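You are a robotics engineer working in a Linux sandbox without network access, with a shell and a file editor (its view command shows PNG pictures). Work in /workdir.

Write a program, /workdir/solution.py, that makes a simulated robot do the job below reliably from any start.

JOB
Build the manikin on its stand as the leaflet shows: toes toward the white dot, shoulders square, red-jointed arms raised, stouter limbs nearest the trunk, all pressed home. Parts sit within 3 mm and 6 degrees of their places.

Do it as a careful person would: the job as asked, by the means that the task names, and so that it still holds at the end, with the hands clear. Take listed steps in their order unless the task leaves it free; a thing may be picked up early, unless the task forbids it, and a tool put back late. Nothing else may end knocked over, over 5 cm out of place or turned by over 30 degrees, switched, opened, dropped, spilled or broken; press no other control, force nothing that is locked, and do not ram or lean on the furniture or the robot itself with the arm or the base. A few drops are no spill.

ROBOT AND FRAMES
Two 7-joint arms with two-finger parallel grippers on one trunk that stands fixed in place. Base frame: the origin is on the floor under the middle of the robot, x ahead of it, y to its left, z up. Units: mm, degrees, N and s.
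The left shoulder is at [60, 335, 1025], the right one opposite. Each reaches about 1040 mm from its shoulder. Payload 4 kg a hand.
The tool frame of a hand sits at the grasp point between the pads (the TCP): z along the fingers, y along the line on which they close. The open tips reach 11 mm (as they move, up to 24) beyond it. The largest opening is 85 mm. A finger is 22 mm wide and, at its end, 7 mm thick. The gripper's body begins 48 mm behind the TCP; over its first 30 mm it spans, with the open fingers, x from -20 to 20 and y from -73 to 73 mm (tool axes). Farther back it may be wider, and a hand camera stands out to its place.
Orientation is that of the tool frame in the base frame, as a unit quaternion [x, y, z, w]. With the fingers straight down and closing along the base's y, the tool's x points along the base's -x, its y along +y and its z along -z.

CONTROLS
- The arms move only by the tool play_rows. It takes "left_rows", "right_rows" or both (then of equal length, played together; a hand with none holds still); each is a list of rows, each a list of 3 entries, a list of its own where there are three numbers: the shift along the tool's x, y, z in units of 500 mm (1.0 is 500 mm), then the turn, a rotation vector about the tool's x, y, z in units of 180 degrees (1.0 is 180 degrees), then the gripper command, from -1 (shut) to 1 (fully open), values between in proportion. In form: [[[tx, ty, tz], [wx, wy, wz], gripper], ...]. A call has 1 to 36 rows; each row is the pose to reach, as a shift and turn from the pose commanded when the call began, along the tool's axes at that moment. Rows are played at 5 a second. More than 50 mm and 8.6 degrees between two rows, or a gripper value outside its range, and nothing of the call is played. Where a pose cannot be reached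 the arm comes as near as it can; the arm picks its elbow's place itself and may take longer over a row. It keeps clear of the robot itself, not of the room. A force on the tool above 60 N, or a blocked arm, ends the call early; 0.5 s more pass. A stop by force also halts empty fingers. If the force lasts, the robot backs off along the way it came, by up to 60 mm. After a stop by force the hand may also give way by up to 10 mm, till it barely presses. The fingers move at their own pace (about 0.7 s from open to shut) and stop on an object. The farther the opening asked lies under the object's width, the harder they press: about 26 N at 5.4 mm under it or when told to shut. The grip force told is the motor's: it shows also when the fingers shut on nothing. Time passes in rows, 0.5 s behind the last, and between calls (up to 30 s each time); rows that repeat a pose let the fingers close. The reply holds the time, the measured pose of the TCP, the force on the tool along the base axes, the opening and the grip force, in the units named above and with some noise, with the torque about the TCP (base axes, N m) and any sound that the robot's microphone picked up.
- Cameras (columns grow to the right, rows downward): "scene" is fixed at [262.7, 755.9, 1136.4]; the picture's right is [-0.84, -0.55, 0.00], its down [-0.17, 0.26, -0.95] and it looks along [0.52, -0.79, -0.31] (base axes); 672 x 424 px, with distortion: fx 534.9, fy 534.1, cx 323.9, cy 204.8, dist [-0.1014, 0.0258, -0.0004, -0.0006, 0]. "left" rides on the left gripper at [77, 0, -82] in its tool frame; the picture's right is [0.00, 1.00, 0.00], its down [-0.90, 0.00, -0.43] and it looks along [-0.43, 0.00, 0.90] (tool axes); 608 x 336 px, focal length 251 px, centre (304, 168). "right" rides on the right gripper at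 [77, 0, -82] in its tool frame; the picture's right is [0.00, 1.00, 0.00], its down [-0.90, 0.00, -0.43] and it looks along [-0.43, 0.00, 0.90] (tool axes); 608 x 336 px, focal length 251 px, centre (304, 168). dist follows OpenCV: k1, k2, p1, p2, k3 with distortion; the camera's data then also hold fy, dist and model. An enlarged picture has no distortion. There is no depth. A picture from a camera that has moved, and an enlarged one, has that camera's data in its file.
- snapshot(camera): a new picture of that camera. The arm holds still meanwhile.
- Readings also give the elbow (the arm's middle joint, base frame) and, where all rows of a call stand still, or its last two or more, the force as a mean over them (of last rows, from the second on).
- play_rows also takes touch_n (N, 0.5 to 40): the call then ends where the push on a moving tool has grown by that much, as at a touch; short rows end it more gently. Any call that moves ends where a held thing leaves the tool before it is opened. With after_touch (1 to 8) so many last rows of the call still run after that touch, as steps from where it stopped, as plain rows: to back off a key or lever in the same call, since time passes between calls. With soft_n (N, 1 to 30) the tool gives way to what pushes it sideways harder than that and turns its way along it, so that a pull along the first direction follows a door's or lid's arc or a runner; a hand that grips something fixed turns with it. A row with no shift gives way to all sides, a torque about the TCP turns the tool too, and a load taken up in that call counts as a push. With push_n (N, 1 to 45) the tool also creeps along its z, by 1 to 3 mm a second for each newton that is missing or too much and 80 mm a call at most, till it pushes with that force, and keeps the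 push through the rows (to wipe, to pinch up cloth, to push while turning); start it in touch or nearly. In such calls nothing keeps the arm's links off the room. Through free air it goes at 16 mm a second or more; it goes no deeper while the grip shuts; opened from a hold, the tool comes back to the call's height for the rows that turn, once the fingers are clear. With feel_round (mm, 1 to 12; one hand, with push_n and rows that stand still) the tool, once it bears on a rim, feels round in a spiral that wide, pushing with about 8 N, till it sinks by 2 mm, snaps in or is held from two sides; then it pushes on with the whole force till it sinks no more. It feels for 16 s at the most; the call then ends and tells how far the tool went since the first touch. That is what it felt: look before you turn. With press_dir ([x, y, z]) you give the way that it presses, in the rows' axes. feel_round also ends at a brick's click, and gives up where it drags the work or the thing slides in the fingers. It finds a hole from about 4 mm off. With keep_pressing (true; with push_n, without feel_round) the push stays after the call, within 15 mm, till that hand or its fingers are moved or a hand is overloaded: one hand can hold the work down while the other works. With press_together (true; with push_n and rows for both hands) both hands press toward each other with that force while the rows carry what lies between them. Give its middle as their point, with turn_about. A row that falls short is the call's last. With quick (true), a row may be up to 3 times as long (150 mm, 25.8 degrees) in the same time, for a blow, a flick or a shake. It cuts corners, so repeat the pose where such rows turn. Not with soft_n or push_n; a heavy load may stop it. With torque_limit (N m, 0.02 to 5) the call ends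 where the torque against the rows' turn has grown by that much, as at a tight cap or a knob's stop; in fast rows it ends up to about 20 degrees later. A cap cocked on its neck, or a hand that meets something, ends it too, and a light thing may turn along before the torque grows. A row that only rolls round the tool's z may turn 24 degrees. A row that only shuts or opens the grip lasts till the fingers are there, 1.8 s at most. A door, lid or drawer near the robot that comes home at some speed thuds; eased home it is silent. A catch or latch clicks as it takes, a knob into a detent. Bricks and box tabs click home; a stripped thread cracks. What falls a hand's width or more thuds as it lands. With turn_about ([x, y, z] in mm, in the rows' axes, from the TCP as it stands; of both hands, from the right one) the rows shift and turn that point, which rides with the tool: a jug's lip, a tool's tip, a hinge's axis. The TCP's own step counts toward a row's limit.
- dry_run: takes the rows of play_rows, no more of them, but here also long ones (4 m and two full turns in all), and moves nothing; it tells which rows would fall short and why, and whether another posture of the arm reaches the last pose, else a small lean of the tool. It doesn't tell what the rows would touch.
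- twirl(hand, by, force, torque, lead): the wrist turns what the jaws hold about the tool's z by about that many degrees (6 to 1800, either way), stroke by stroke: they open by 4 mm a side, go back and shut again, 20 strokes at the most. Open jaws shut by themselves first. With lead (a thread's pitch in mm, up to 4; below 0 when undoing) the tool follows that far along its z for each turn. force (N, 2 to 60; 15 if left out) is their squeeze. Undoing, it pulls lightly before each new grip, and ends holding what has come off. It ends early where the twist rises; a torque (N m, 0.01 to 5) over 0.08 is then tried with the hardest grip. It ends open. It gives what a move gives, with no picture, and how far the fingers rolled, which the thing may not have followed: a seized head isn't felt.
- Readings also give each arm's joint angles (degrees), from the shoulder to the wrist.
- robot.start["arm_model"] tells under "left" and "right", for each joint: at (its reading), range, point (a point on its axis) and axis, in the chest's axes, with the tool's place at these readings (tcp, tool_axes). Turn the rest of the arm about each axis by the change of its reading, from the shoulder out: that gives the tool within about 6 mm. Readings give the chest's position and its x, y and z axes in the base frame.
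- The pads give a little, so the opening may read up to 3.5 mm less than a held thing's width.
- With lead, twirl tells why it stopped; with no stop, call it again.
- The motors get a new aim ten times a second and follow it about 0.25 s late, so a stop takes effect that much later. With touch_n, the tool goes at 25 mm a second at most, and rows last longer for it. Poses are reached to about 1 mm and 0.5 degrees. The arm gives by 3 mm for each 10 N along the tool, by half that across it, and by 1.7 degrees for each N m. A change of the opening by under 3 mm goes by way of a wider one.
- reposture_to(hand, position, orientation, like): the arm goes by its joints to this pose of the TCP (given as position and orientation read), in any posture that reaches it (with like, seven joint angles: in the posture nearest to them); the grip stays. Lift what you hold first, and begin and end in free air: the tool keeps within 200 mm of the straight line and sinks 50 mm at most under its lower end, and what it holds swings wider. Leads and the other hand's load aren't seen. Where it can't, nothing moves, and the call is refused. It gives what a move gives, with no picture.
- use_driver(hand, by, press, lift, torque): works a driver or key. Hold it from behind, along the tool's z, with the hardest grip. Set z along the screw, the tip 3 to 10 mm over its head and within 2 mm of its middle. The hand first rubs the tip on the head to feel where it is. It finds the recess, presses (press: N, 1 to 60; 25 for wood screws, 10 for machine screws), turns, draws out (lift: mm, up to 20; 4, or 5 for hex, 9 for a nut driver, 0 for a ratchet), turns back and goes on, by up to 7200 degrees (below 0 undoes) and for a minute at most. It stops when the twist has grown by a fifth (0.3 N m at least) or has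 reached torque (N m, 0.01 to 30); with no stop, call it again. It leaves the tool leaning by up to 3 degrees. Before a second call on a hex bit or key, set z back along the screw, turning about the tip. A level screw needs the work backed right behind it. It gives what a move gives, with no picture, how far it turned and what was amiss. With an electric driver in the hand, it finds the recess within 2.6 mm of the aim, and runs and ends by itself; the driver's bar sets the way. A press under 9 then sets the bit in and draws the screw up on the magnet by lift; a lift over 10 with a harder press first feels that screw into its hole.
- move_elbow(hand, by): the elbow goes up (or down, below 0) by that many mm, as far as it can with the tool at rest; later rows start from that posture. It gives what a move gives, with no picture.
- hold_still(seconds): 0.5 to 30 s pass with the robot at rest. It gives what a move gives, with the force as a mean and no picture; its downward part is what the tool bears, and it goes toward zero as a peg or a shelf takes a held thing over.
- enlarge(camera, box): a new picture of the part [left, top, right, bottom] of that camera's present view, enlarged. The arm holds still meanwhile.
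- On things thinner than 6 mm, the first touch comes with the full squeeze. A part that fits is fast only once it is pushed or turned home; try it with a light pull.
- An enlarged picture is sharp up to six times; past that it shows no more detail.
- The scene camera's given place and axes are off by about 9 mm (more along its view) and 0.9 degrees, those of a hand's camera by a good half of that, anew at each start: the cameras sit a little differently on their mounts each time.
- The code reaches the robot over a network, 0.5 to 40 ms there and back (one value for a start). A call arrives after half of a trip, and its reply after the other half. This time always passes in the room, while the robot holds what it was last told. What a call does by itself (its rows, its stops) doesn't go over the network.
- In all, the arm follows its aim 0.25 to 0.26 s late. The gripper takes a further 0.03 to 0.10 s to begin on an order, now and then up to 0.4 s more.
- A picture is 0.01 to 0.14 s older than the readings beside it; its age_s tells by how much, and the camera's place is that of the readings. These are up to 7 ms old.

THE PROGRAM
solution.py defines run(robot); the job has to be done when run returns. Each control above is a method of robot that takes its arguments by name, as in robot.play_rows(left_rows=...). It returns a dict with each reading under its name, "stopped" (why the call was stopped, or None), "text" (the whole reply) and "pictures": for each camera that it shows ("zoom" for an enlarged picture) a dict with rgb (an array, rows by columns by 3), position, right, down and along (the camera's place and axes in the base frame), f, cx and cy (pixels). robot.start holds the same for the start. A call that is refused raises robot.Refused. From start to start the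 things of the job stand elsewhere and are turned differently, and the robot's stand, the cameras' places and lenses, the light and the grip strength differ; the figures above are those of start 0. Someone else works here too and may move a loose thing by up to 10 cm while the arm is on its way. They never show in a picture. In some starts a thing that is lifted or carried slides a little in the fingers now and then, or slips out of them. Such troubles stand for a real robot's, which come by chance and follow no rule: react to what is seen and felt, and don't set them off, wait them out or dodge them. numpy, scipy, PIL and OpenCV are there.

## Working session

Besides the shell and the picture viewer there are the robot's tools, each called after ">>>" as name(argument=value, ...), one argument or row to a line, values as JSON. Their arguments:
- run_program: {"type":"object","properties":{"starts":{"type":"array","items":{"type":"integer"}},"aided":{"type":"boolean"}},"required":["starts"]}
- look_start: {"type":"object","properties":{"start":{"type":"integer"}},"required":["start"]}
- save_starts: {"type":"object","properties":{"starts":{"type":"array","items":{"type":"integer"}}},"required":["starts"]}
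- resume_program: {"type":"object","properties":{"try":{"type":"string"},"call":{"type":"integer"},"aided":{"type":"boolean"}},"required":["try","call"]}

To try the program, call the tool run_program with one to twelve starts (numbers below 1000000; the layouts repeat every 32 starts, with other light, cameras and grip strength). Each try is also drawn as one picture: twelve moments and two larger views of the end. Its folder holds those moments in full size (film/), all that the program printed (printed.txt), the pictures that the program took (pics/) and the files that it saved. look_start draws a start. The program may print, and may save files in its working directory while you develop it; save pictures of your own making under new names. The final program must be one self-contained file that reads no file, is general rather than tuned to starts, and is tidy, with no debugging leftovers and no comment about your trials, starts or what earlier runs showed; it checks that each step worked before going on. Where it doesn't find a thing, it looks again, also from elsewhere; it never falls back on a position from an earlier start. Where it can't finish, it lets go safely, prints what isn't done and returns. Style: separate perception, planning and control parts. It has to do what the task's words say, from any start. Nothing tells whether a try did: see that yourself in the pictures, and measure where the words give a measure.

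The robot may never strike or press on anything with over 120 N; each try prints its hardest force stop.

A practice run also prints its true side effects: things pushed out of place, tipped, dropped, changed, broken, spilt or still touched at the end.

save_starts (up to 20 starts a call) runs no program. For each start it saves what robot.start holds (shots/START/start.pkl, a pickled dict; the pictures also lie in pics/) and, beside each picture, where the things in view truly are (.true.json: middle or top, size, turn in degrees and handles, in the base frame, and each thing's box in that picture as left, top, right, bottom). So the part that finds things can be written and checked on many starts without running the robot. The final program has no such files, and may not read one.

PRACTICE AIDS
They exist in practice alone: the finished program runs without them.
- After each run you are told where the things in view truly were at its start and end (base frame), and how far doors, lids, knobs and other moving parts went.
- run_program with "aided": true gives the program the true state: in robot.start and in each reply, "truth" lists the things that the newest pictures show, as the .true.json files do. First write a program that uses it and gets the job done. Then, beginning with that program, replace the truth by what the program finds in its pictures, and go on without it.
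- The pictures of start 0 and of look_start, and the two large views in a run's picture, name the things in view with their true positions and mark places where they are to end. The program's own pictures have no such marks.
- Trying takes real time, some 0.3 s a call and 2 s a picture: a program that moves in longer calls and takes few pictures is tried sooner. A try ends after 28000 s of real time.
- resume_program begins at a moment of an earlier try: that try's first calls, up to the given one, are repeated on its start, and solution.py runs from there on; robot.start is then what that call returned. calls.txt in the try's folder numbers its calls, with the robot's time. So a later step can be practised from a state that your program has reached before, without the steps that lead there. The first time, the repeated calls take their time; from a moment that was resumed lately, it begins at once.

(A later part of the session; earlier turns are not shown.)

```bash
cd /workdir && ls && wc -l src/*.py dbg.py && cat src/1_model.py
```

```text
base.py
cal.pkl
cal0.py
cal1.py
dbg.py
dev.py
exp.sh
fitmodel.py
geo.py
log.txt
mk.sh
pics
reach.py
rect.py
rect2.py
resume.txt
runs
shots
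solution.py
src
src_v25
start0
t1.py
t2.py
t3.py
t4.py
t5.py
t6.py
t7.py
t8.py
tile.py
v
  328 src/1_model.py
  208 src/2_perception.py
  138 src/3_finding.py
  299 src/4_planning.py
  220 src/5_control.py
  408 src/6_job.py
  125 dbg.py
 1726 total
"""Builds the drawing manikin on its stand, in the order of its leaflet.

Model:       the shapes of the parts and of the gripper.
Perception:  finds the parts and fits their outlines to the hand cameras' pictures.
Planning:    chooses hand, grasp and route by reach and clearance.
Control:     moves the arms, grips, and presses parts home by feel.
Job:         ties these together and checks each step.

Lengths are in mm, angles in degrees, forces in N.  A pose is a 4 x 4 matrix.
"""
import itertools
import re
from collections import Counter
from dataclasses import dataclass, field
from functools import cache, cached_property

import cv2
import numpy as np
from scipy.optimize import least_squares
from scipy.spatial import ConvexHull
from scipy.spatial.transform import Rotation

# ======================================================================== geometry

UP = np.array([0.0, 0.0, 1.0])


def frame(rotation=np.eye(3), origin=(0, 0, 0)):
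    pose = np.eye(4)
    pose[:3, :3], pose[:3, 3] = rotation, origin
    return pose


def turn(axes, angles):
    return frame(Rotation.from_euler(axes, angles, degrees=True).as_matrix())


def shift(*offset):
    return frame(origin=np.hstack(offset))


def apply(pose, points):
    """Maps points by a pose, or by each of a stack of poses."""
    points = np.asarray(points, float)
    if points.ndim == 1:
        return pose[..., :3, :3] @ points + pose[..., :3, 3]
    return points @ np.swapaxes(pose[..., :3, :3], -1, -2) + pose[..., None, :3, 3]


def inverse(pose):
    return np.linalg.inv(pose)


def pose_of(step):
    """The pose(s) for a shift and a rotation vector, six numbers each."""
    step = np.asarray(step, float)
    pose = np.zeros(step.shape[:-1] + (4, 4))
    pose[..., :3, :3] = Rotation.from_rotvec(step[..., 3:], degrees=True).as_matrix()
    pose[..., :3, 3], pose[..., 3, 3] = step[..., :3], 1
    return pose


def step_of(pose):
    return np.r_[pose[:3, 3], Rotation.from_matrix(pose[:3, :3]).as_rotvec(degrees=True)]


def unit(vector):
    return vector / np.linalg.norm(vector, axis=-1, keepdims=True)


def angle_between(a, b):
    return np.degrees(np.arccos(np.clip((unit(a) * unit(b)).sum(-1), -1, 1)))


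def bearing(vector):
    return np.degrees(np.arctan2(vector[..., 1], vector[..., 0]))


def wrapped(angle, period=360):
    return (angle + period / 2) % period - period / 2


def levelled(pose):
    return shift(pose[:3, 3]) @ turn("z", bearing(pose[:3, 0]))


def leaning(heading, lean):
    """Tool orientation with level jaws and the camera on top, leaning forward from straight down."""
    return turn("ZY", [heading, -lean]) @ np.diag([1.0, -1, -1, 1])


# =========================================================================== model

USUAL_TABLE_HEIGHT = 740.0
STAND_HEIGHT, STAND_RADIUS, MAT_HEIGHT = 18.0, 55.0, 9.0
CAMERA_MOUNT = shift(77, 0, -82) @ turn("xyz", [-25.5, 0, 90])


class Piece:
    """A convex solid of one material."""

    def __init__(self, material, points):
        self.material, self.points = material, np.asarray(points, float)
        self.faces = np.unique(ConvexHull(self.points).equations.round(5), axis=0)
        self.centre = (self.points.min(0) + self.points.max(0)) / 2
        self.radius = np.linalg.norm(self.points - self.centre, axis=1).max()

    @cached_property
    def skin(self):
        """Points all over the surface, about 1.5 mm apart on a small piece."""
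        spacing = max(1.5, self.radius / 14)
        corners = self.points[ConvexHull(self.points).simplices]
        shares = np.array([(a, b, 8 - a - b) for a in range(9) for b in range(9 - a)]) / 8
        points = (shares @ corners).reshape(-1, 3)
        return points[np.unique((points / spacing).round(), axis=0, return_index=True)[1]]

    def crossing(self, origin, ends):
        """Where the rays from origin (at 0) through the ends (at 1) enter and leave the solid."""
        gap = -(self.faces[:, :3] @ origin + self.faces[:, 3])
        rate = (ends - origin) @ self.faces[:, :3].T
        at = gap / np.where(abs(rate) < 1e-9, 1e-9, rate)
        return np.where(rate < 0, at, -np.inf).max(1), np.where(rate >= 0, at, np.inf).min(1)


def lathe(material, profile, squash=1.0, at=(0, 0), sides=24):
    """A turned piece from (height, radius) pairs, squashed front to back."""
    angles = np.arange(sides) * 2 * np.pi / sides
    ring = np.c_[np.cos(angles), squash * np.sin(angles)]
    return Piece(material, np.concatenate([np.c_[at + r * ring, np.full(sides, z)] for z, r in profile]))


def ball(material, radius, centre, top=None):
    heights = np.linspace(0, top or centre + 0.8 * radius, 7)
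    return lathe(material, [(z, np.sqrt(radius ** 2 - (z - centre) ** 2)) for z in heights])


def pin(base, length=8, at=(0, 0)):
    return lathe("steel", [(base, 2), (base + length - 1.6, 2), (base + length, 1.1)], at=at, sides=12)


def sole():
    points = []
    for z, bevel in ((0, 0), (8.4, 0), (9.2, 0.8)):
        for half, end, corner, way in ((6.6, 8.2, 3.4, 1), (7.3, -22.8, 6.0, -1)):
            for side, angle in itertools.product((1, -1), np.linspace(0, np.pi / 2, 5)):
                points.append([side * (half - corner + (corner - bevel) * np.cos(angle)),
                               end + way * ((corner - bevel) * np.sin(angle) - corner), z])
    return Piece("wood", points)


def block(low, high):
    return Piece("black", list(itertools.product(*zip(low, high))))


class Kind:
    """A sort of part.  Its frame lies at the socket, z up along the pin, the front toward -y.

    period is the turn about z after which it looks the same, 0 for a round part."""

    def __init__(self, name, period, *pieces):
        self.name, self.period, self.pieces = name, period, pieces
        self.points = np.concatenate([piece.points for piece in pieces])
        self.solid = np.concatenate([piece.points for piece in pieces if piece.material != "steel"])
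        self.centre = (self.solid.min(0) + self.solid.max(0)) / 2
        self.height = self.solid[:, 2].max()
        self.radius = np.linalg.norm(self.points - self.centre, axis=1).max()
        self.pins = [np.r_[piece.centre[:2], piece.points[:, 2].min()] for piece in pieces if piece.material == "steel"]

    @cached_property
    def skin(self):
        return np.concatenate([piece.skin for piece in self.pieces])

    @cached_property
    def rests(self):
        """The orientations in which it lies still on a level surface, upright first."""
        masses = [ConvexHull(piece.points).volume * (4 if piece.material == "steel" else 1) for piece in self.pieces]
        weight = np.average([piece.centre for piece in self.pieces], 0, masses)
        rests = [np.eye(4)]
        for axis in "xy" if self.period == 360 else "x":
            heights = np.array([-apply(turn(axis, a), self.points - weight)[:, 2].min() for a in range(360)])
            for angle in range(20, 341 if self.period == 360 else 181):
                around = np.roll(heights, 20 - angle)[:41] - heights[angle]
                sideways = axis == "x" or abs(wrapped(angle - 90, 180)) < 10
                if sideways and around.argmin() == 20 and min(around[:20].max(), around[21:].max()) > 0.1:
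                    rests.append(turn(axis, angle))
        return rests

    def set_down(self, orientation, spot):
        """Its pose when it rests in that orientation with its middle above the spot."""
        middle = apply(orientation, self.centre)
        return shift(spot - np.r_[middle[:2], apply(orientation, self.points)[:, 2].min()]) @ orientation


STAND = Kind("stand", 360,
             lathe("brown", [(-12.1, 55), (-4.6, 54.9), (-2.3, 52.9), (0, 50)], at=(0, -6), sides=48),
             lathe("white", [(0.4, 6), (0.85, 6)], at=(0, -45)), pin(0, at=(12.5, 0)), pin(0, at=(-12.5, 0)))
FOOT = Kind("foot", 360, sole(), lathe("wood", [(9.2, 5.9), (13, 5.2)]), pin(13))
SHIN = Kind("shin", 0, ball("dark", 5.4, 4.1),
            lathe("wood", [(7, 4.9), (16, 6.07), (24, 6.83), (31, 7.2), (38, 6.8), (44, 5.5)]), pin(44))
THIGH = Kind("thigh", 0, ball("dark", 6.8, 5.1),
             lathe("wood", [(8, 5.95), (17, 7.85), (25, 9.14), (33, 9.79), (40, 9.45), (46, 8)]), pin(46, 15))
HIP = Kind("hip block", 180,
           lathe("wood", [(0, 21.57), (6, 21.86), (12, 21.09), (17, 19.92), (20, 17.04), (22, 14.05)], 0.6), pin(22))
WAIST = Kind("waist ball", 0, ball("dark", 11.33, 7.1, 14), pin(14))
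CHEST = Kind("chest", 180,
             lathe("wood", [(0, 14.9), (10, 18), (20, 20.3), (29, 21.7), (36, 19), (39, 4)], 0.62), pin(39),
             *[piece for x in (26.5, -26.5) for piece in (
                 lathe("wood", [(20.8, 2.7), (25, 7.5), (30.8, 7.5), (34, 5.5)], at=(x, 0)), pin(34, at=(x, 0)))])
HEAD = Kind("head", 0, ball("dark", 5.97, 4.6),
            lathe("wood", [(8.6, 5.6), (13.2, 9.07), (21.4, 11.47), (27.4, 11.43), (34, 8.13), (36.4, 3.5)]))
UPPER_ARM = Kind("upper arm", 0, ball("red", 6.25, 4.5),
                 lathe("wood", [(8, 5.67), (14, 6.89), (20, 7.18), (26, 6.73), (32, 5.95), (37, 5.14)]), pin(37))
FOREARM = Kind("forearm", 0, ball("red", 5.3, 3.86),
               lathe("wood", [(7, 4.89), (13, 5.67), (19, 5.54), (25, 4.96), (31, 4.16)]), pin(31))
HAND = Kind("hand", 180, ball("red", 5.09, 3.75),
            lathe("wood", [(9.2, 4.5), (15.2, 6.74), (23, 5.9), (27, 2.14)], 0.63))
PEG = Kind("peg", 0, lathe("black", [(0, 2), (7, 2)], sides=8))

# The leaflet's steps: the part, the height of its seat above the stand, and the seats' places across the figure.
LEAFLET = [(FOOT, 0, (12.5, -12.5)), (SHIN, 13, (12.5, -12.5)), (THIGH, 57, (12.5, -12.5)), (HIP, 103, (0,)),
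           (WAIST, 125, (0,)), (CHEST, 139, (0,)), (HEAD, 178, (0,)), (UPPER_ARM, 173, (26.5, -26.5)),
           (FOREARM, 210, (26.5, -26.5)), (HAND, 241, (26.5, -26.5))]
PARTS = [kind for kind, _, _ in LEAFLET]

# Where on each part the pads should bear: front to back, and height.
GRIP_POINTS = {FOOT: [(-1, 7.6), (-6, 9)], SHIN: [(0, 31)], THIGH: [(0, 34)], HIP: [(0, 12)], WAIST: [(0, 7.4)],
               CHEST: [(0, 28)], HEAD: [(0, 24.4)], UPPER_ARM: [(0, 19.5)], FOREARM: [(0, 15)], HAND: [(0, 16)]}


@dataclass(eq=False)
class Body:
    kind: Kind
    pose: np.ndarray

    @property
    def centre(self):
        return apply(self.pose, self.kind.centre)

    @property
    def points(self):
        return apply(self.pose, self.kind.points)

    @property
    def upright(self):
        return angle_between(self.pose[:3, 2], UP) < 8


def joined(bodies):
    """Several bodies as one, in the frame of the first."""
    pose = bodies[0].pose
    pieces = [Piece(piece.material, apply(inverse(pose) @ body.pose, piece.points)) for body in bodies for piece in body.kind.pieces]
    return Body(Kind(bodies[0].kind.name, 360, *pieces), pose)


class Figure:
    """The stand, and the parts on it by their places (across the figure, height)."""

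    def __init__(self, stand):
        self.stand, self.parts = stand, {}

    @property
    def bodies(self):
        return [self.stand, *self.parts.values()]

    def move(self, change):
        for body in self.bodies:
            body.pose = change @ body.pose

    def pins_at(self, place):
        """The pins that hold the part at this place, each with the body that it belongs to."""
        planned = apply(self.stand.pose, (place[0], 0, place[1]))
        pins = [(apply(body.pose, base), body) for body in self.bodies for base in body.kind.pins]
        return [(base, body) for base, body in pins if abs(base[2] - planned[2]) < 4 and np.linalg.norm(base - planned) < 17]

    def bearers(self, place):
        return [body for _, body in self.pins_at(place)]

    def seat(self, place):
        """Where a part belongs: square to the stand, on the pins that bear it."""
        return frame(self.stand.pose[:3, :3], np.mean([base for base, _ in self.pins_at(place)], 0))

    def open_steps(self):
        """The leaflet's steps that aren't done, each as the kind of part and its empty places."""
        steps = [(kind, [(x, height) for x in across if (x, height) not in self.parts]) for kind, height, across in LEAFLET]
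        return [(kind, places) for kind, places in steps if places]


@dataclass
class Ground:
    """What parts rest on: the table's height, the stand, and the mats with their pegs."""
    table: float
    stand: Body
    mats: list = field(default_factory=list)
    pegs: list = field(default_factory=list)

    def level(self, points, margin=0.0):
        """The height of the ground under these points, with the raised things grown by the margin."""
        level = np.full(np.shape(points)[:-1], self.table)
        for mat in self.mats:
            on = (abs(apply(inverse(mat.pose), points)[..., :2]) < mat.kind.points[:, :2].max(0) + margin).all(-1)
            level = np.where(on, self.table + MAT_HEIGHT, level)
        on = np.linalg.norm((points - self.stand.centre)[..., :2], axis=-1) < STAND_RADIUS + margin
        return np.where(on, self.table + STAND_HEIGHT, level)


def fingertip(opening):
    """How far the fingers reach beyond the TCP."""
    return np.sqrt(57.5 ** 2 - (opening / 2 - 5.5) ** 2) - 33


def gripper_boxes(opening):
    """The gripper, its camera and the wrist as boxes (low corner, high corner) in the tool frame."""
    half, tip = opening / 2, fingertip(opening)
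    finger = [((-11, half, tip - 37.5), (11, half + 7, tip)),
              ((-7, half, tip - 12), (7, half + 11.5, tip - 6)),
              ((-7, half, tip - 38), (7, half + 13.5, tip - 11)),
              ((-19.5, half, tip - 50), (19.5, half + 32, tip - 36))]
    mirrored = [((x0, -y1, z0), (x1, -y0, z1)) for (x0, y0, z0), (x1, y1, z1) in finger]
    span = min(half + 47, 73)
    return np.array(finger + mirrored + [((-20, -span, -78), (20, span, tip - 50)), ((-38, -45, -170), (38, 45, -78)),
                                         ((-48, -48, -350), (48, 48, -170)), ((38, -22, -125), (102, 22, -70))])


def fingers(pose, opening):
    """The fingers as a body, for what they hide in a picture."""
    return Body(Kind("fingers", 360, *[block(*box) for box in gripper_boxes(opening)[:9]]), pose)
```

```bash
cd /workdir && cat src/2_perception.py src/3_finding.py
```

```text
# ====================================================================== perception

@dataclass
class Mount:
    """How a hand's camera truly sits: a step in its own axes, and its arm's offset in the base frame."""
    step: np.ndarray = field(default_factory=lambda: np.zeros(6))
    offset: np.ndarray = field(default_factory=lambda: np.zeros(3))

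    def camera(self, told):
        return shift(self.offset) @ told @ pose_of(self.step)


class View:
    """One picture with its camera."""

    def __init__(self, picture, mount):
        axes = np.array([picture["right"], picture["down"], picture["along"]], float).T
        self.told = frame(Rotation.from_matrix(axes).as_matrix(), picture["position"])
        self.mount, self.focal = mount, picture["f"]
        self.middle = np.array([picture["cx"], picture["cy"]]) - 0.5
        self.rgb = cv2.GaussianBlur(picture["rgb"].astype(np.float32), (0, 0), 0.8)
        self.size = np.array(self.rgb.shape[1::-1])
        red, green, blue = np.log(self.rgb + 8).transpose(2, 0, 1)
        self.warmth, self.yellowness = red - blue, 2 * green - red - blue
        self.tones = np.dstack([self.warmth, self.yellowness, (red + green + blue) / 6])

    @property
    def pose(self):
        return self.mount.camera(self.told)

    @property
    def tool(self):
        return shift(self.mount.offset) @ self.told @ inverse(CAMERA_MOUNT)

    def project(self, points, pose=None):
        seen = apply(inverse(self.pose if pose is None else pose), points)
        return self.middle + self.focal * seen[..., :2] / np.maximum(seen[..., 2:], 1)

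    def ray(self, pixel):
        pixel = np.asarray(pixel, float)
        return np.append((pixel - self.middle) / self.focal, np.ones(pixel.shape[:-1] + (1,)), -1) @ self.pose[:3, :3].T

    def on_level(self, pixel, height):
        eye, ray = self.pose[:3, 3], self.ray(pixel)
        return eye + ray * (height - eye[2]) / np.minimum(ray[..., 2:], -1e-6)

    def scale(self, point):
        """Pixels for each mm at that point."""
        return self.focal / max(apply(inverse(self.pose), point)[2], 1)

    def shows(self, pixels, border=3):
        return ((pixels >= border) & (pixels <= self.size - 1 - border)).all(-1)

    def silhouette(self, bodies, materials=None):
        mask = np.zeros(self.warmth.shape, np.uint8)
        for body in bodies:
            for piece in body.kind.pieces:
                if materials is None or piece.material in materials:
                    pixels = np.clip(self.project(apply(body.pose, piece.points)), -4000, 4000)
                    cv2.fillConvexPoly(mask, cv2.convexHull((pixels * 8).astype(np.int32)), 1, shift=3)
        return mask > 0

    def edge_maps(self, slack):
        """For each of eight directions, how strong an edge lies within slack pixels."""
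        tones = cv2.GaussianBlur(self.tones, (0, 0), 0.8)
        across, down = (cv2.Sobel(tones, -1, dx, 1 - dx) / 8 for dx in (1, 0))
        xx, xy, yy = (across * across).sum(2), (across * down).sum(2), (down * down).sum(2)
        strength = np.clip(np.sqrt(xx + yy) / 0.06 - 0.25, 0, 1)
        direction = np.arctan2(2 * xy, xx - yy)
        disc = cv2.getStructuringElement(cv2.MORPH_ELLIPSE, (2 * slack + 1,) * 2)
        return np.array([cv2.GaussianBlur(cv2.dilate(strength * np.maximum(np.cos(direction - angle), 0) ** 2, disc),
                                          (0, 0), 0.6 * slack) for angle in np.arange(8) * np.pi / 4])

    def edges(self, pixels, normals, reach):
        """The colour edges next to these pixels along their normals: how far off, and whether there is one."""
        steps = np.arange(-reach - 2, reach + 2.01, 0.5)
        at = (pixels[:, None] + steps[:, None] * normals[:, None]).astype(np.float32)
        tones, rgb = (np.linalg.norm(np.gradient(cv2.remap(image, at, None, cv2.INTER_LINEAR,
                                                           borderMode=cv2.BORDER_REPLICATE), axis=1), axis=2) * 2
                      for image in (self.tones, self.rgb))
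        peaks = (tones >= np.roll(tones, 1, 1)) & (tones >= np.roll(tones, -1, 1)) & (abs(steps) <= reach)
        merit = np.sqrt(tones) * peaks * np.exp(-0.5 * (steps / reach) ** 2)
        best = merit.argmax(1)
        rows = np.arange(len(best))
        weight = rgb ** 3 * (abs(steps - steps[best, None]) <= 2) + 1e-9
        return (weight * steps).sum(1) / weight.sum(1), (merit[rows, best] > 0) & (tones[rows, best] > 0.035)


@dataclass
class Outline:
    """Points of a body, in its own frame, that lie on its visible outline in a view."""
    view: View
    points: np.ndarray
    normals: np.ndarray
    piece: np.ndarray

    def only(self, keep):
        return Outline(self.view, self.points[keep], self.normals[keep], self.piece[keep])


def trace(body, view, others=(), spacing=4.0):
    """The outline of a body's pieces, without what is hidden or lies against the same material."""
    points, normals, owners = [], [], []
    for index, piece in enumerate(body.kind.pieces):
        pixels = view.project(apply(body.pose, piece.points))
        ring = cv2.convexHull(pixels.astype(np.float32), returnPoints=False)[:, 0]
        ring = np.r_[ring, ring[0]]
        sides = np.diff(pixels[ring], axis=0)
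        along = np.r_[0, np.cumsum(np.linalg.norm(sides, axis=1))]
        at = np.linspace(0, along[-1], int(np.clip(along[-1] / spacing, 8, 200)) + 1)[1:] - 1e-3
        points.append(np.column_stack([np.interp(at, along, column) for column in piece.points[ring].T]))
        normals.append(unit(sides[np.searchsorted(along, at) - 1] @ [[0, -1], [1, 0]]))
        owners.append(np.full(len(at), index))
    outline = Outline(view, *map(np.concatenate, (points, normals, owners)))
    outline = outline.only(view.shows(view.project(apply(body.pose, outline.points))))

    camera = view.pose
    beside = apply(body.pose, outline.points) + outline.normals @ camera[:3, :2].T * 1.5 / view.scale(body.centre)
    materials = np.array([piece.material for piece in body.kind.pieces])[outline.piece]
    keep = np.ones(len(beside), bool)
    for other in (body, *others):
        eye, ends = apply(inverse(other.pose), camera[:3, 3]), apply(inverse(other.pose), beside)
        for index, piece in enumerate(other.kind.pieces):
            near = keep & (np.linalg.norm(np.cross(unit(ends - eye), piece.centre - eye), axis=1) < piece.radius)
            if other is body:
                near &= outline.piece != index
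            if near.any():
                enters, leaves = piece.crossing(eye, ends[near])
                keep[near] = (enters >= leaves) | ((enters > 0.9995) & (materials[near] != piece.material))
    return outline.only(keep)


def search(outlines, place, spread):
    """The step, within about three spreads, whose pose place(step) lays the outlines best on edges."""
    random = np.random.default_rng(0)
    steps = np.vstack([np.zeros(6), random.normal(size=(2500, 6)) * spread * 1.3])
    for slack, scatter in ((6, 0.25), (3, 0.1), (2, 0)):
        poses, merit = place(steps), -0.008 * ((steps / spread) ** 2).sum(1)
        for outline in outlines:
            few = outline.only(slice(None, None, len(outline.points) // 90 + 1))
            pixels = np.clip(outline.view.project(apply(poses, few.points)).round(), 0, outline.view.size - 1).astype(int)
            direction = (bearing(few.normals) / 22.5).round().astype(int) % 8
            merit += outline.view.edge_maps(slack)[direction, pixels[..., 1], pixels[..., 0]].mean(1)
        best = steps[np.argsort(-merit)[:30]]
        steps = np.vstack([best, np.repeat(best, 40, 0) + random.normal(size=(1200, 6)) * spread * scatter])
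    return best[0]


@dataclass
class Fit:
    """A fitted body, and for each view which points of its outline lie on an edge."""
    body: Body
    hits: list

    @property
    def support(self):
        """The share of the outline that lies on edges."""
        return np.concatenate(self.hits).mean() if self.hits else 0.0

    @property
    def good(self):
        return self.support > 0.62


def fit(body, views, spread, others=(), about=None, wide=True):
    """Lays a body's outline on the edges in the views.

    spread says how far it may shift and turn along the axes of the pose about (the base's, at its centre)."""
    spread = np.maximum(spread, 1e-3)
    about = shift(body.centre) if about is None else about

    def place(step):
        return about @ pose_of(step) @ inverse(about) @ body.pose

    def outlines_at(step):
        outlines = [trace(Body(body.kind, place(step)), view, others) for view in views]
        return [outline for outline in outlines if len(outline.points) >= 12]

    def match(step, reach):
        for outline in outlines_at(step):
            pixels = outline.view.project(apply(place(step), outline.points))
            off, found = outline.view.edges(pixels, outline.normals, reach)
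            yield outline, pixels + off[:, None] * outline.normals, found, off

    def misses(step, matches):
        pose = place(step)
        return np.concatenate([((outline.view.project(apply(pose, outline.points)) - edge) * outline.normals).sum(1)[found]
                               for outline, edge, found, _ in matches] + [np.zeros(0)])

    step = search(outlines_at(np.zeros(6)), place, spread) if wide else np.zeros(6)
    for reach in (5, 4, 3, 2.5):
        matches = list(match(step, reach))
        for _ in range(3):
            miss = misses(step, matches)
            slopes = np.column_stack([(misses(step + nudge, matches) - miss) * 100 for nudge in np.eye(6) * 0.01])
            weighted = slopes.T * 0.25 / (1 + (miss / (0.4 * reach)) ** 2)
            step = step - np.linalg.solve(weighted @ slopes + np.diag(spread ** -2.0), weighted @ miss + step / spread ** 2)
    return Fit(Body(body.kind, place(step)), [found & (abs(off) < 2) for _, _, found, off in match(step, 3)])


def register(view, body, others):
    """Shifts a view's camera so that it shows a body where that is known to be; gives whether the body was seen."""
    found = fit(body, [view], [1.5, 1.5, 1.5, 0, 0, 0], others)
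    if found.good:
        view.told = shift(body.centre - found.body.centre) @ view.told
    return found.good


def plan_view(view, image, height, xs, ys):
    """An image of the view, laid flat on a level plane over the grid xs, ys."""
    grid = np.dstack(np.meshgrid(xs, ys, [height], indexing="ij"))
    return cv2.remap(image, view.project(grid).astype(np.float32), None, cv2.INTER_LINEAR, borderMode=cv2.BORDER_REPLICATE)


def spot_stand(view, table):
    """Roughly where the middle of the stand's top is: the most disc-like patch of brown on the table."""
    xs, ys = np.arange(520, 960, 3.0), np.arange(-420, 420, 3.0)
    brown = plan_view(view, np.clip(view.warmth - view.yellowness, 0, 1), table + STAND_HEIGHT / 2, xs, ys)
    radius = np.hypot(*np.mgrid[-27:28, -27:28]) * 3
    disc, ring = radius < STAND_RADIUS - 6, (radius > STAND_RADIUS + 10) & (radius < 81)
    match = cv2.filter2D(brown, -1, disc / disc.sum() - ring / ring.sum())
    row, column = np.unravel_index(match.argmax(), match.shape)
    return np.array([xs[row], ys[column], table + STAND_HEIGHT]) if match.max() > 0.2 else None


def find_stand(view, middle, others=()):
    """Fits the stand near that middle: first its rim, then the white dot and the pins."""
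    disc = Body(Kind("disc", 0, STAND.pieces[0]), shift(middle + (0, 6, 0)))
    disc = fit(disc, [view], [5, 5, 4, 0, 0, 0], others).body
    poses = [disc.pose @ shift(0, -6, 0) @ turn("z", yaw) @ shift(0, 6, 0) for yaw in range(0, 360, 3)]
    circle = np.c_[np.cos(np.arange(12) * np.pi / 6), np.sin(np.arange(12) * np.pi / 6), np.zeros(12)]
    inner, outer = (cv2.remap(np.log(view.rgb[..., 2] + 8), view.project(apply(np.array(poses), STAND.pieces[1].centre + r * circle))
                              .astype(np.float32), None, cv2.INTER_LINEAR, borderMode=cv2.BORDER_REPLICATE) for r in (3, 10))
    stand = Body(STAND, poses[np.argmax(inner.mean(1) - outer.mean(1))])
    return fit(stand, [view], [2, 2, 2, 0.5, 0.5, 3], others)


def calibrate(sightings, mounts):
    """Sets the mounts so that all sightings (view, fitted stand) agree, and gives the stand."""
    seen = [inverse(view.pose) @ stand.pose for view, stand in sightings]
    level = levelled(sightings[0][1].pose)

    def misses(x):
        mounts[0].step, mounts[1].step, mounts[1].offset = x[:6], x[6:12], x[12:15]
        stand = level @ pose_of([*x[15:18], 0, 0, x[18]])
        out = [x[:15] / ([4] * 3 + [0.4] * 3 + [4] * 3 + [0.4] * 3 + [1] * 3)]
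        for (view, _), relative in zip(sightings, seen):
            found = view.pose @ relative
            miss, ray = found[:3, 3] - stand[:3, 3], unit(stand[:3, 3] - view.pose[:3, 3])
            out += [np.cross(ray, miss) / 0.15, [ray @ miss / 1.0], step_of(inverse(stand) @ found)[3:] / (0.6, 0.6, 0.25)]
        return np.concatenate(out)

    start = np.r_[mounts[0].step, mounts[1].step, mounts[1].offset, np.zeros(4)]
    x = least_squares(misses, least_squares(misses, start).x, loss="soft_l1", f_scale=1.5).x
    return Body(STAND, level @ pose_of([*x[15:18], 0, 0, x[18]])), np.sqrt(np.mean(misses(x) ** 2))


def find_mats(view, table):
    """The blue mats that lie wholly in the view."""
    xs, ys = np.arange(540, 960, 2.0), np.arange(-560, 560, 2.0)
    warmth = plan_view(view, view.warmth, table + MAT_HEIGHT, xs, ys)
    blue = cv2.morphologyEx((warmth < np.median(warmth) - 0.27).astype(np.uint8), cv2.MORPH_OPEN, np.ones((5, 5), np.uint8))
    for contour in cv2.findContours(blue, cv2.RETR_EXTERNAL, cv2.CHAIN_APPROX_SIMPLE)[0]:
        (row, column), (length, width), angle = cv2.minAreaRect(contour[..., ::-1].copy())
        pose = shift(xs[0] + 2 * row, ys[0] + 2 * column, table) @ turn("z", angle)
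        mat = Body(Kind("mat", 180, block((-length, -width, 0), (length, width, MAT_HEIGHT))), pose)
        if min(length, width) > 40 and view.shows(view.project(apply(pose, mat.kind.points))).all():
            yield mat


@dataclass
class Patch:
    """A patch of wood colour in a view: its pixels, their middle, and about where that lies."""
    rows: np.ndarray
    columns: np.ndarray
    pixel: np.ndarray
    spot: np.ndarray
    whole: bool


def patches(view, ground, known):
    """The patches of wood colour, of a part's size, that the known bodies don't explain."""
    scale = view.scale(view.on_level(view.size / 2, ground.table))
    window = np.ones((int(50 * scale) | 1,) * 2, np.uint8)
    backdrop = cv2.morphologyEx(cv2.medianBlur(view.warmth, 5), cv2.MORPH_OPEN, window)
    wood = (view.warmth - backdrop > 0.22 + 0.35 * np.clip(-backdrop, 0, 1)) | (view.rgb[..., :2].min(2) > 245)
    brush = np.ones((3, 3), np.uint8)
    wood &= cv2.dilate(view.silhouette(known).astype(np.uint8), brush, iterations=int(scale) + 1) == 0
    count, labels, boxes, middles = cv2.connectedComponentsWithStats(cv2.morphologyEx(wood.astype(np.uint8), cv2.MORPH_OPEN, brush))
    for label in range(1, count):
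        left, top, width, height, area = boxes[label]
        spot = view.on_level(middles[label], ground.table + 22)
        if 45 < area / view.scale(spot) ** 2 < 4000:
            rows, columns = np.nonzero(labels == label)
            if np.percentile(view.warmth[rows, columns], 85) > 0.25:
                whole = view.shows(np.array([[left, top], [left + width, top + height]]), 2).all()
                yield Patch(rows, columns, middles[label], spot, whole)


def overlap(body, view, patch):
    """How well a body's silhouette covers a patch, and its pose slid along the ground to where it does so best."""
    corner = np.array([patch.columns.min(), patch.rows.min()]) - 40
    drawn = np.zeros((np.ptp(patch.rows) + 80, np.ptp(patch.columns) + 80), np.uint8)
    for piece in body.kind.pieces[::-1]:
        hull = cv2.convexHull(((view.project(apply(body.pose, piece.points)) - corner) * 8).astype(np.int32))
        cv2.fillConvexPoly(drawn, hull, 1 if piece.material == "steel" else 2, shift=3)
    moments = cv2.moments((drawn == 2).astype(np.uint8))
    middle = np.array([moments["m10"], moments["m01"]]) / max(moments["m00"], 1)
    move = (patch.pixel - corner - middle).round().astype(int)
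    covered = np.roll(drawn, move[::-1], (0, 1))[patch.rows - corner[1], patch.columns - corner[0]]
    slide = view.on_level(patch.pixel, body.centre[2]) - view.on_level(middle + corner, body.centre[2])
    return (covered == 2).sum() / (moments["m00"] + (covered == 0).sum()), shift(slide) @ body.pose


def rest_on(ground, kind, orientation, view, pixel):
    """A body in that orientation, resting on the ground where its middle shows at the pixel."""
    rise = apply(kind.set_down(orientation, np.zeros(3)), kind.centre)[2]
    for level in ground.table + np.array([STAND_HEIGHT, MAT_HEIGHT, 0]):
        spot = view.on_level(pixel, level + rise) - rise * UP
        if ground.level(spot) >= level - 0.1:
            break
    return Body(kind, kind.set_down(orientation, spot))


def identify(view, patch, kinds, ground, others):
    """The part of these kinds, standing or lying, that explains a patch best, with a score; None where none does."""
    guesses = []
    for kind in kinds:
        for index, rest in enumerate(kind.rests):
            headings = range(0, 360 if index else max(kind.period, 1), 15)
            tried = [(*overlap(rest_on(ground, kind, turn("z", heading) @ rest, view, patch.pixel), view, patch), kind)
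                     for heading in headings]
            tried.sort(key=lambda guess: -guess[0])
            guesses += [(share - 0.03 * (index > 0), pose, kind) for share, pose, kind in tried[:1 + (kind is FOOT)]]
    guesses.sort(key=lambda guess: -guess[0])
    results = []
    for share, pose, kind in guesses[:5]:
        if share > max(0.5, guesses[0][0] - 0.1):
            body = Body(kind, pose)
            lean = 0 if body.upright else 3
            found = fit(body, [view], [1, 1, 0.3, lean, lean, 6 if kind.period or lean else 0], others)
            if found.good:
                results.append((found.support + overlap(found.body, view, patch)[0] - 0.02 * lean, found.body))
    return max(results, key=lambda result: result[0], default=(0, None))
```

```bash
cd /workdir && cat src/4_planning.py
```

```text
# ======================================================================== planning

SIDES = {"left": 1, "right": -1}
WRIST_LENGTH, LONGEST_REACH = 309.5, 724.0
OPEN_TO_PICK, OPEN_TO_RELEASE = 11.0, 3.5
BACK_OFF, STAND_OFF = 45.0, 27.0


def box_distance(points, boxes):
    outside = np.maximum(boxes[:, 0] - points[..., None, :], points[..., None, :] - boxes[:, 1])
    return np.linalg.norm(np.maximum(outside, 0), axis=-1) + np.minimum(outside.max(-1), 0)


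def clearance(pose, boxes, bodies, ground, enough=6.0):
    """The smallest gap between boxes at that pose and the bodies or the ground, counted up to enough."""
    shares = np.array(list(itertools.product((0, 0.5, 1), repeat=3)))[:, None]
    points = apply(pose, (boxes[:, 0] + shares * (boxes[:, 1] - boxes[:, 0])).reshape(-1, 3))
    gap = min(enough, (points[:, 2] - ground.level(points, 3)).min())
    if gap < 0:
        return gap
    bodies, to_boxes = [*bodies, *ground.pegs], inverse(pose)
    rough = box_distance(apply(to_boxes, [body.centre for body in bodies]), boxes)
    for body, distances in zip(bodies, rough):
        near = distances - body.kind.radius < gap
        if near.any():
            gap = min(gap, box_distance(apply(to_boxes @ body.pose, body.kind.skin), boxes[near]).min())
    return gap


class Reach:
    """What tool poses suit an arm.  Poses that have just failed are shunned."""

    def __init__(self, side, shoulder):
        self.side, self.shoulder, self.shunned = side, shoulder, []

    def stretch(self, tool):
        return np.linalg.norm(tool[..., :3, 3] - WRIST_LENGTH * tool[..., :3, 2] - self.shoulder, axis=-1)

    def strain(self, tool):
        """A cost that grows as the arm stretches or twists, infinite out of reach."""
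        stretch, outward = self.stretch(tool), unit((tool[..., :3, 3] - self.shoulder) * (1, 1, 0))
        twist = abs(wrapped(bearing(tool[..., :3, 1]) + 90 - bearing(outward)))
        cost = (np.maximum(stretch - 670, 0) / 40) ** 2 + (twist / 70) ** 2 + 10 * abs(tool[..., 2, 1])
        cost += np.maximum(-self.side * tool[..., 1, 3] - 80, 0) / 100
        for pose in self.shunned:
            cost += 3 * (np.linalg.norm(((tool - pose) * (1, 1, 1, 0.01)), axis=(-2, -1)) < 0.4)
        possible = (stretch < LONGEST_REACH) & (stretch > 380) & (tool[..., 2, 2] < 0.3)
        return np.where(possible & ((tool[..., :3, 2] * outward).sum(-1) > -0.35), cost, np.inf)

    def home(self, height):
        return shift(600, 270 * self.side, height) @ leaning(-10 * self.side, 42)

    def staging(self, tool, table):
        """A pose high over the arm's own side, turned like this one, at which it can change its posture."""
        poses = np.array([frame(tool[:3, :3], (x, 320 * self.side, table + 240)) for x in range(480, 760, 20)])
        return poses[np.argmin(abs(self.stretch(poses) - 560))]


@dataclass
class Grasp:
    """The tool's pose in the part's frame, the part's width there, and how much worse it is than the best."""
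    tool: np.ndarray
    width: float
    cost: float


@cache
def grasps(kind, usual):
    """Ways to hold a part with the jaws closing square to its axis, best first: the usual ones, or all."""
    spins = {0: [0], 180: [0, 10, -10, 20, -20, 90], 360: [0, 180] if usual else [0, 180, 90, -90]}[kind.period]
    leans, rolls = ((35, 45), (0,)) if usual else ((25, 35, 45, 55, 65, 72, 80, 90, 100, 115, 135, 155), (0, 180))
    pad_points = [(0, 11), (0, 7), (0, 4), (5, 6), (-5, 6), (7, 4), (-7, 4), (8, 3), (-8, 3), (9, 2), (-9, 2)]
    found = []
    for spin, lean, roll, (front, height) in itertools.product(spins, leans, rolls, GRIP_POINTS[kind]):
        tool = shift(0, front, height) @ leaning(90 + spin, lean) @ turn("z", roll)
        around = apply(inverse(tool), kind.skin)
        across_jaws = around[np.hypot(around[:, 0], around[:, 2]) < 9, 1]
        width, middle = np.ptp(across_jaws), (across_jaws.min() + across_jaws.max()) / 2
        skew = abs(wrapped(spin, 90))
        for across, depth in pad_points:
            margin = min(11 - abs(across), depth) - width / 3 * np.sin(np.radians(skew))
            cost = 0.4 * max(7 - margin, 0) + max(3 - margin, 0) + (skew / 14) ** 2 + abs(lean - 42) / 15 + 0.1 * abs(front)
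            found.append(Grasp(tool @ shift(-across, middle, depth - fingertip(width)), width, cost))
    return sorted(found, key=lambda grasp: grasp.cost)


def alike(kind):
    """The turns that leave a part looking the same."""
    return np.array([turn("z", angle) for angle in range(0, 360, kind.period or 10)])


def best_pose(reach, grasp, poses, gap_at, limit):
    """Of the part's poses the one that costs the least strain and tightness, if that's under the limit: cost and pose."""
    tools = poses @ grasp.tool
    strains, best = reach.strain(tools), (limit, None)
    for index in np.argsort(strains):
        if strains[index] >= best[0]:
            break
        gap = gap_at(tools[index])
        if gap >= 0.5 and strains[index] + 2.5 / gap - 2.5 / 6 < best[0]:
            best = strains[index] + 2.5 / gap - 2.5 / 6, poses[index]
    return best


def plan_taking(reach, grasp, poses, bodies, ground, limit=np.inf):
    def gap_at(tool):
        gap = clearance(tool, gripper_boxes(grasp.width), bodies, ground)
        return gap if gap < 0.5 else min(gap, clearance(tool, gripper_boxes(grasp.width + OPEN_TO_PICK), bodies, ground))

    return best_pose(reach, grasp, poses, gap_at, limit)


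def plan_leaving(reach, grasp, poses, bodies, ground, limit=np.inf):
    def gap_at(tool):
        boxes = gripper_boxes(grasp.width + OPEN_TO_RELEASE)
        gap = clearance(tool, boxes, bodies, ground)
        return gap if gap < 0.5 else min(gap, *[clearance(shift(rise * UP) @ tool, boxes, bodies, ground) for rise in (5, 11)])

    return best_pose(reach, grasp, poses, gap_at, limit)


@dataclass
class Move:
    """One part's way: the hand, the grasp, and the part's pose as it is taken and as it is left."""
    hand: str
    part: Body
    grasp: Grasp
    taken: np.ndarray
    left: np.ndarray
    cost: float


def plan_move(reaches, part, goals, bodies, ground):
    """The best way for either hand to bring a part to one of the goal poses, or None."""
    others = [body for body in bodies if body is not part]
    here, there = part.pose @ alike(part.kind), np.concatenate([goal @ alike(part.kind) for goal in goals])
    best, limit = None, 30.0
    for usual in (True, False):
        for grasp, (hand, reach) in itertools.product(grasps(part.kind, usual), reaches.items()):
            least = grasp.cost + reach.strain(there @ grasp.tool).min()
            if least >= limit:
                continue
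            cost, taken = plan_taking(reach, grasp, here, others, ground, limit - least)
            if taken is not None:
                more, left = plan_leaving(reach, grasp, there, others, ground, limit - grasp.cost - cost)
                if left is not None:
                    limit = grasp.cost + cost + more
                    best = Move(hand, part, grasp, taken, left, limit)
        if limit < 8:
            break
    return best


def plan_step(reaches, parts, seats, bodies, ground):
    """The next move of a leaflet's step, chosen so that the step's other part can follow: the move and its seat's index."""
    options = []
    for part, seat in itertools.product(parts, range(len(seats))):
        move = plan_move(reaches, part, [seats[seat]], bodies, ground)
        if move is None:
            continue
        rest = [body for body in bodies if body is not part] + [Body(part.kind, move.left)]
        later = [plan_move(reaches, other, [seats[1 - seat]], rest, ground) for other in parts if other is not part and len(seats) > 1]
        options.append((move.cost + sum(then.cost if then else 30 for then in later), move, seat))
    return min(options, key=lambda option: option[0], default=(0, None, None))[1:]


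def free_spot(side, bodies, ground):
    """A roomy, level spot in easy reach on that side."""
    spots = np.array([(x, y * side, 0.0) for x in range(620, 730, 10) for y in range(100, 440, 10)])
    spots[:, 2] = ground.level(spots)
    room = np.min([np.linalg.norm((spots - body.centre)[:, :2], axis=1) - body.kind.radius for body in [*bodies, *ground.pegs]], 0)
    level = ground.level(spots, 35) == ground.level(spots, -35)
    return spots[np.argmax(np.minimum(room, 60) - 100 * ~level - 0.08 * np.linalg.norm(spots[:, :2] - (660, 220 * side), axis=1))]


def ways_to_set_down(kind):
    """Orientations in which a part can be let go, each with the one that it then rests in.  A foot drops on its sole."""
    tilts = [turn("x", 40), turn("x", -40), turn("y", 28), turn("y", -28)] if kind is FOOT else []
    ways = [(rest, rest) for rest in kind.rests] + [(tilt, np.eye(4)) for tilt in tilts]
    return [(turn("z", heading) @ held, turn("z", heading) @ rest) for held, rest in ways for heading in (-90, 0, 180, 90)]


def plan_relay(reaches, part, seats, bodies, ground):
    """A move that sets a part down anew: so that it can go on to one of the seats, or at least nearer.  None if there is none."""
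    others, options = [body for body in bodies if body is not part], []
    for side, (held, rest) in itertools.product(SIDES.values(), ways_to_set_down(part.kind)):
        spot = free_spot(side, others, ground)
        move = plan_move(reaches, part, [part.kind.set_down(held, spot)], bodies, ground)
        if move:
            onward = plan_move(reaches, Body(part.kind, part.kind.set_down(rest, spot)), seats, others, ground)
            options.append((move.cost + (onward.cost if onward else 40 + 10 * rest[0, 2]), move))
    return min(options, key=lambda option: option[0], default=(0, None))[1]


def between(start, end, step=35.0, twist=7.5):
    """Poses along the straight way from start to end, without start."""
    change = step_of(inverse(start) @ end)
    count = int(np.ceil(max(np.linalg.norm(change[:3]) / step, np.linalg.norm(change[3:]) / twist, 1)))
    return list(start @ pose_of(np.arange(1, count + 1)[:, None] / count * change))


def at_height(pose, height):
    return shift(max(height - pose[2, 3], 0) * UP) @ pose


def route(reach, start, end, opening, bodies, ground, held=None):
    """Waypoints from start to end that keep the hand, and the body it holds (in the tool frame), clear."""
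    boxes = gripper_boxes(opening)

    def gap_at(tool):
        gap = clearance(tool, boxes, bodies, ground, 14)
        if held is not None:
            bounds = np.array([[held.kind.points.min(0), held.kind.points.max(0)]])
            gap = min(gap, clearance(tool @ held.pose, bounds, bodies, ground, 14))
        return gap

    def shortfall(way):
        poses = [pose for a, b in zip([start] + way, way) for pose in between(a, b, 10, 5)]
        return max(min(14, *[gap - 1 + 0.2 * np.linalg.norm(pose[:3, 3] - last[:3, 3]) for last, gap in ends]) - gap_at(pose)
                   for pose in poses)

    ends = [(start, gap_at(start)), (end, gap_at(end))]
    top = max(start[2, 3], end[2, 3])
    ways = [[end]]
    for rise in (0, 25, 55, 100):
        over = [at_height(start, top + rise), at_height(end, top + rise)]
        ways += [[over[0], end], [over[1], end], over + [end]]
    for rise in (0, 60, 130):
        ways.append([at_height(start, top + rise), reach.home(max(top + rise, ground.table + 150)), at_height(end, top + rise), end])
    tried = []
    for way in ways:
        tried.append(shortfall(way))
        if tried[-1] <= 0:
            return way
    return ways[int(np.argmin(tried))]


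def looking_at(point, heading, lean, distance, above=0.0, aside=0.0, roll=0.0):
    """The tool pose from which the camera sees the point that far above and aside of its picture's middle."""
    tool = leaning(heading, lean) @ turn("z", roll)
    ray = unit(np.array([np.tan(np.radians(aside)), -np.tan(np.radians(above)), 1]))
    return shift(point - apply(tool @ CAMERA_MOUNT, ray * distance)) @ tool


def hands_apart(one, other):
    """The gap between two hands at these tool poses, each taken from its fingers to behind its wrist."""
    spine = np.array([[0, 0, z] for z in range(0, -400, -30)] + [[70, 0, -85]])
    return np.linalg.norm(apply(one, spine)[:, None] - apply(other, spine), axis=2).min() - 120


def watching_pose(reach, point, table, busy=()):
    """A pose from which a hand sees the point from its own side, clear of the other hand's busy poses."""
    poses = []
    for distance, direction in ((250, 70), (260, 85), (290, 95), (340, 95), (420, 85)):
        tool = leaning(-reach.side * (direction - 45), 50)
        eye = point - apply(turn("z", -reach.side * direction), [distance, 0, 0])
        eye[2] = max(point[2] + 0.66 * distance, table + 215)
        poses.append(shift(eye - apply(tool, CAMERA_MOUNT[:3, 3])) @ tool)
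        while reach.stretch(poses[-1]) > LONGEST_REACH - 15:
            poses[-1] = shift(-10, 0, 0) @ poses[-1]
        if all(hands_apart(poses[-1], pose) > 50 for pose in busy):
            break
    return poses[-1]


class Joints:
    """An arm's joints, to name the posture that it should take."""

    def __init__(self, model, chest, side):
        self.side, self.at, self.limits = side, np.array(model["at"]), np.transpose(model["range"])
        self.points, self.axes = apply(chest, model["point"]), unit(np.array(model["axis"]) @ chest[:3, :3].T)
        self.tool = chest @ frame(np.transpose(model["tool_axes"]), model["tcp"])

    def forward(self, angles):
        """The tool's pose and the joints' places."""
        pose, places = np.eye(4), []
        for point, axis, change in zip(self.points, self.axes, angles - self.at):
            places.append(apply(pose, point))
            pose = pose @ shift(point) @ pose_of(np.r_[0, 0, 0, axis * change]) @ shift(-point)
        return pose @ self.tool, places

    def postures(self, goal, swivel=40):
        """Sets of joint angles for a tool pose, best first, with the elbow swung outward from straight up."""
        def misses(angles):
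            tool, (_, shoulder, _, elbow, _, wrist, _) = self.forward(angles)
            outward = unit(np.cross(UP, wrist - shoulder))
            upward = np.cross(unit(wrist - shoulder), outward)
            swung = np.degrees(np.arctan2((elbow - shoulder) @ outward * self.side, (elbow - shoulder) @ upward))
            return np.r_[step_of(inverse(goal) @ tool) * (1, 1, 1, 3, 3, 3), 0.1 * (swung - swivel)]

        wrists = [(90, 40, -70), (20, 40, 90), (90, 40, 140), (-60, -40, 70), (-60, -40, -70), (90, -40, 0)]
        tries = [least_squares(misses, [-20, 55, -55, 95, *wrist], bounds=self.limits, max_nfev=40) for wrist in wrists]
        found = []
        for result in sorted(tries, key=lambda result: round(result.cost, 1)):
            if not found or result.cost < 20 and all(abs(result.x - angles).max() > 60 for angles in found):
                found.append(result.x)
        return found
```

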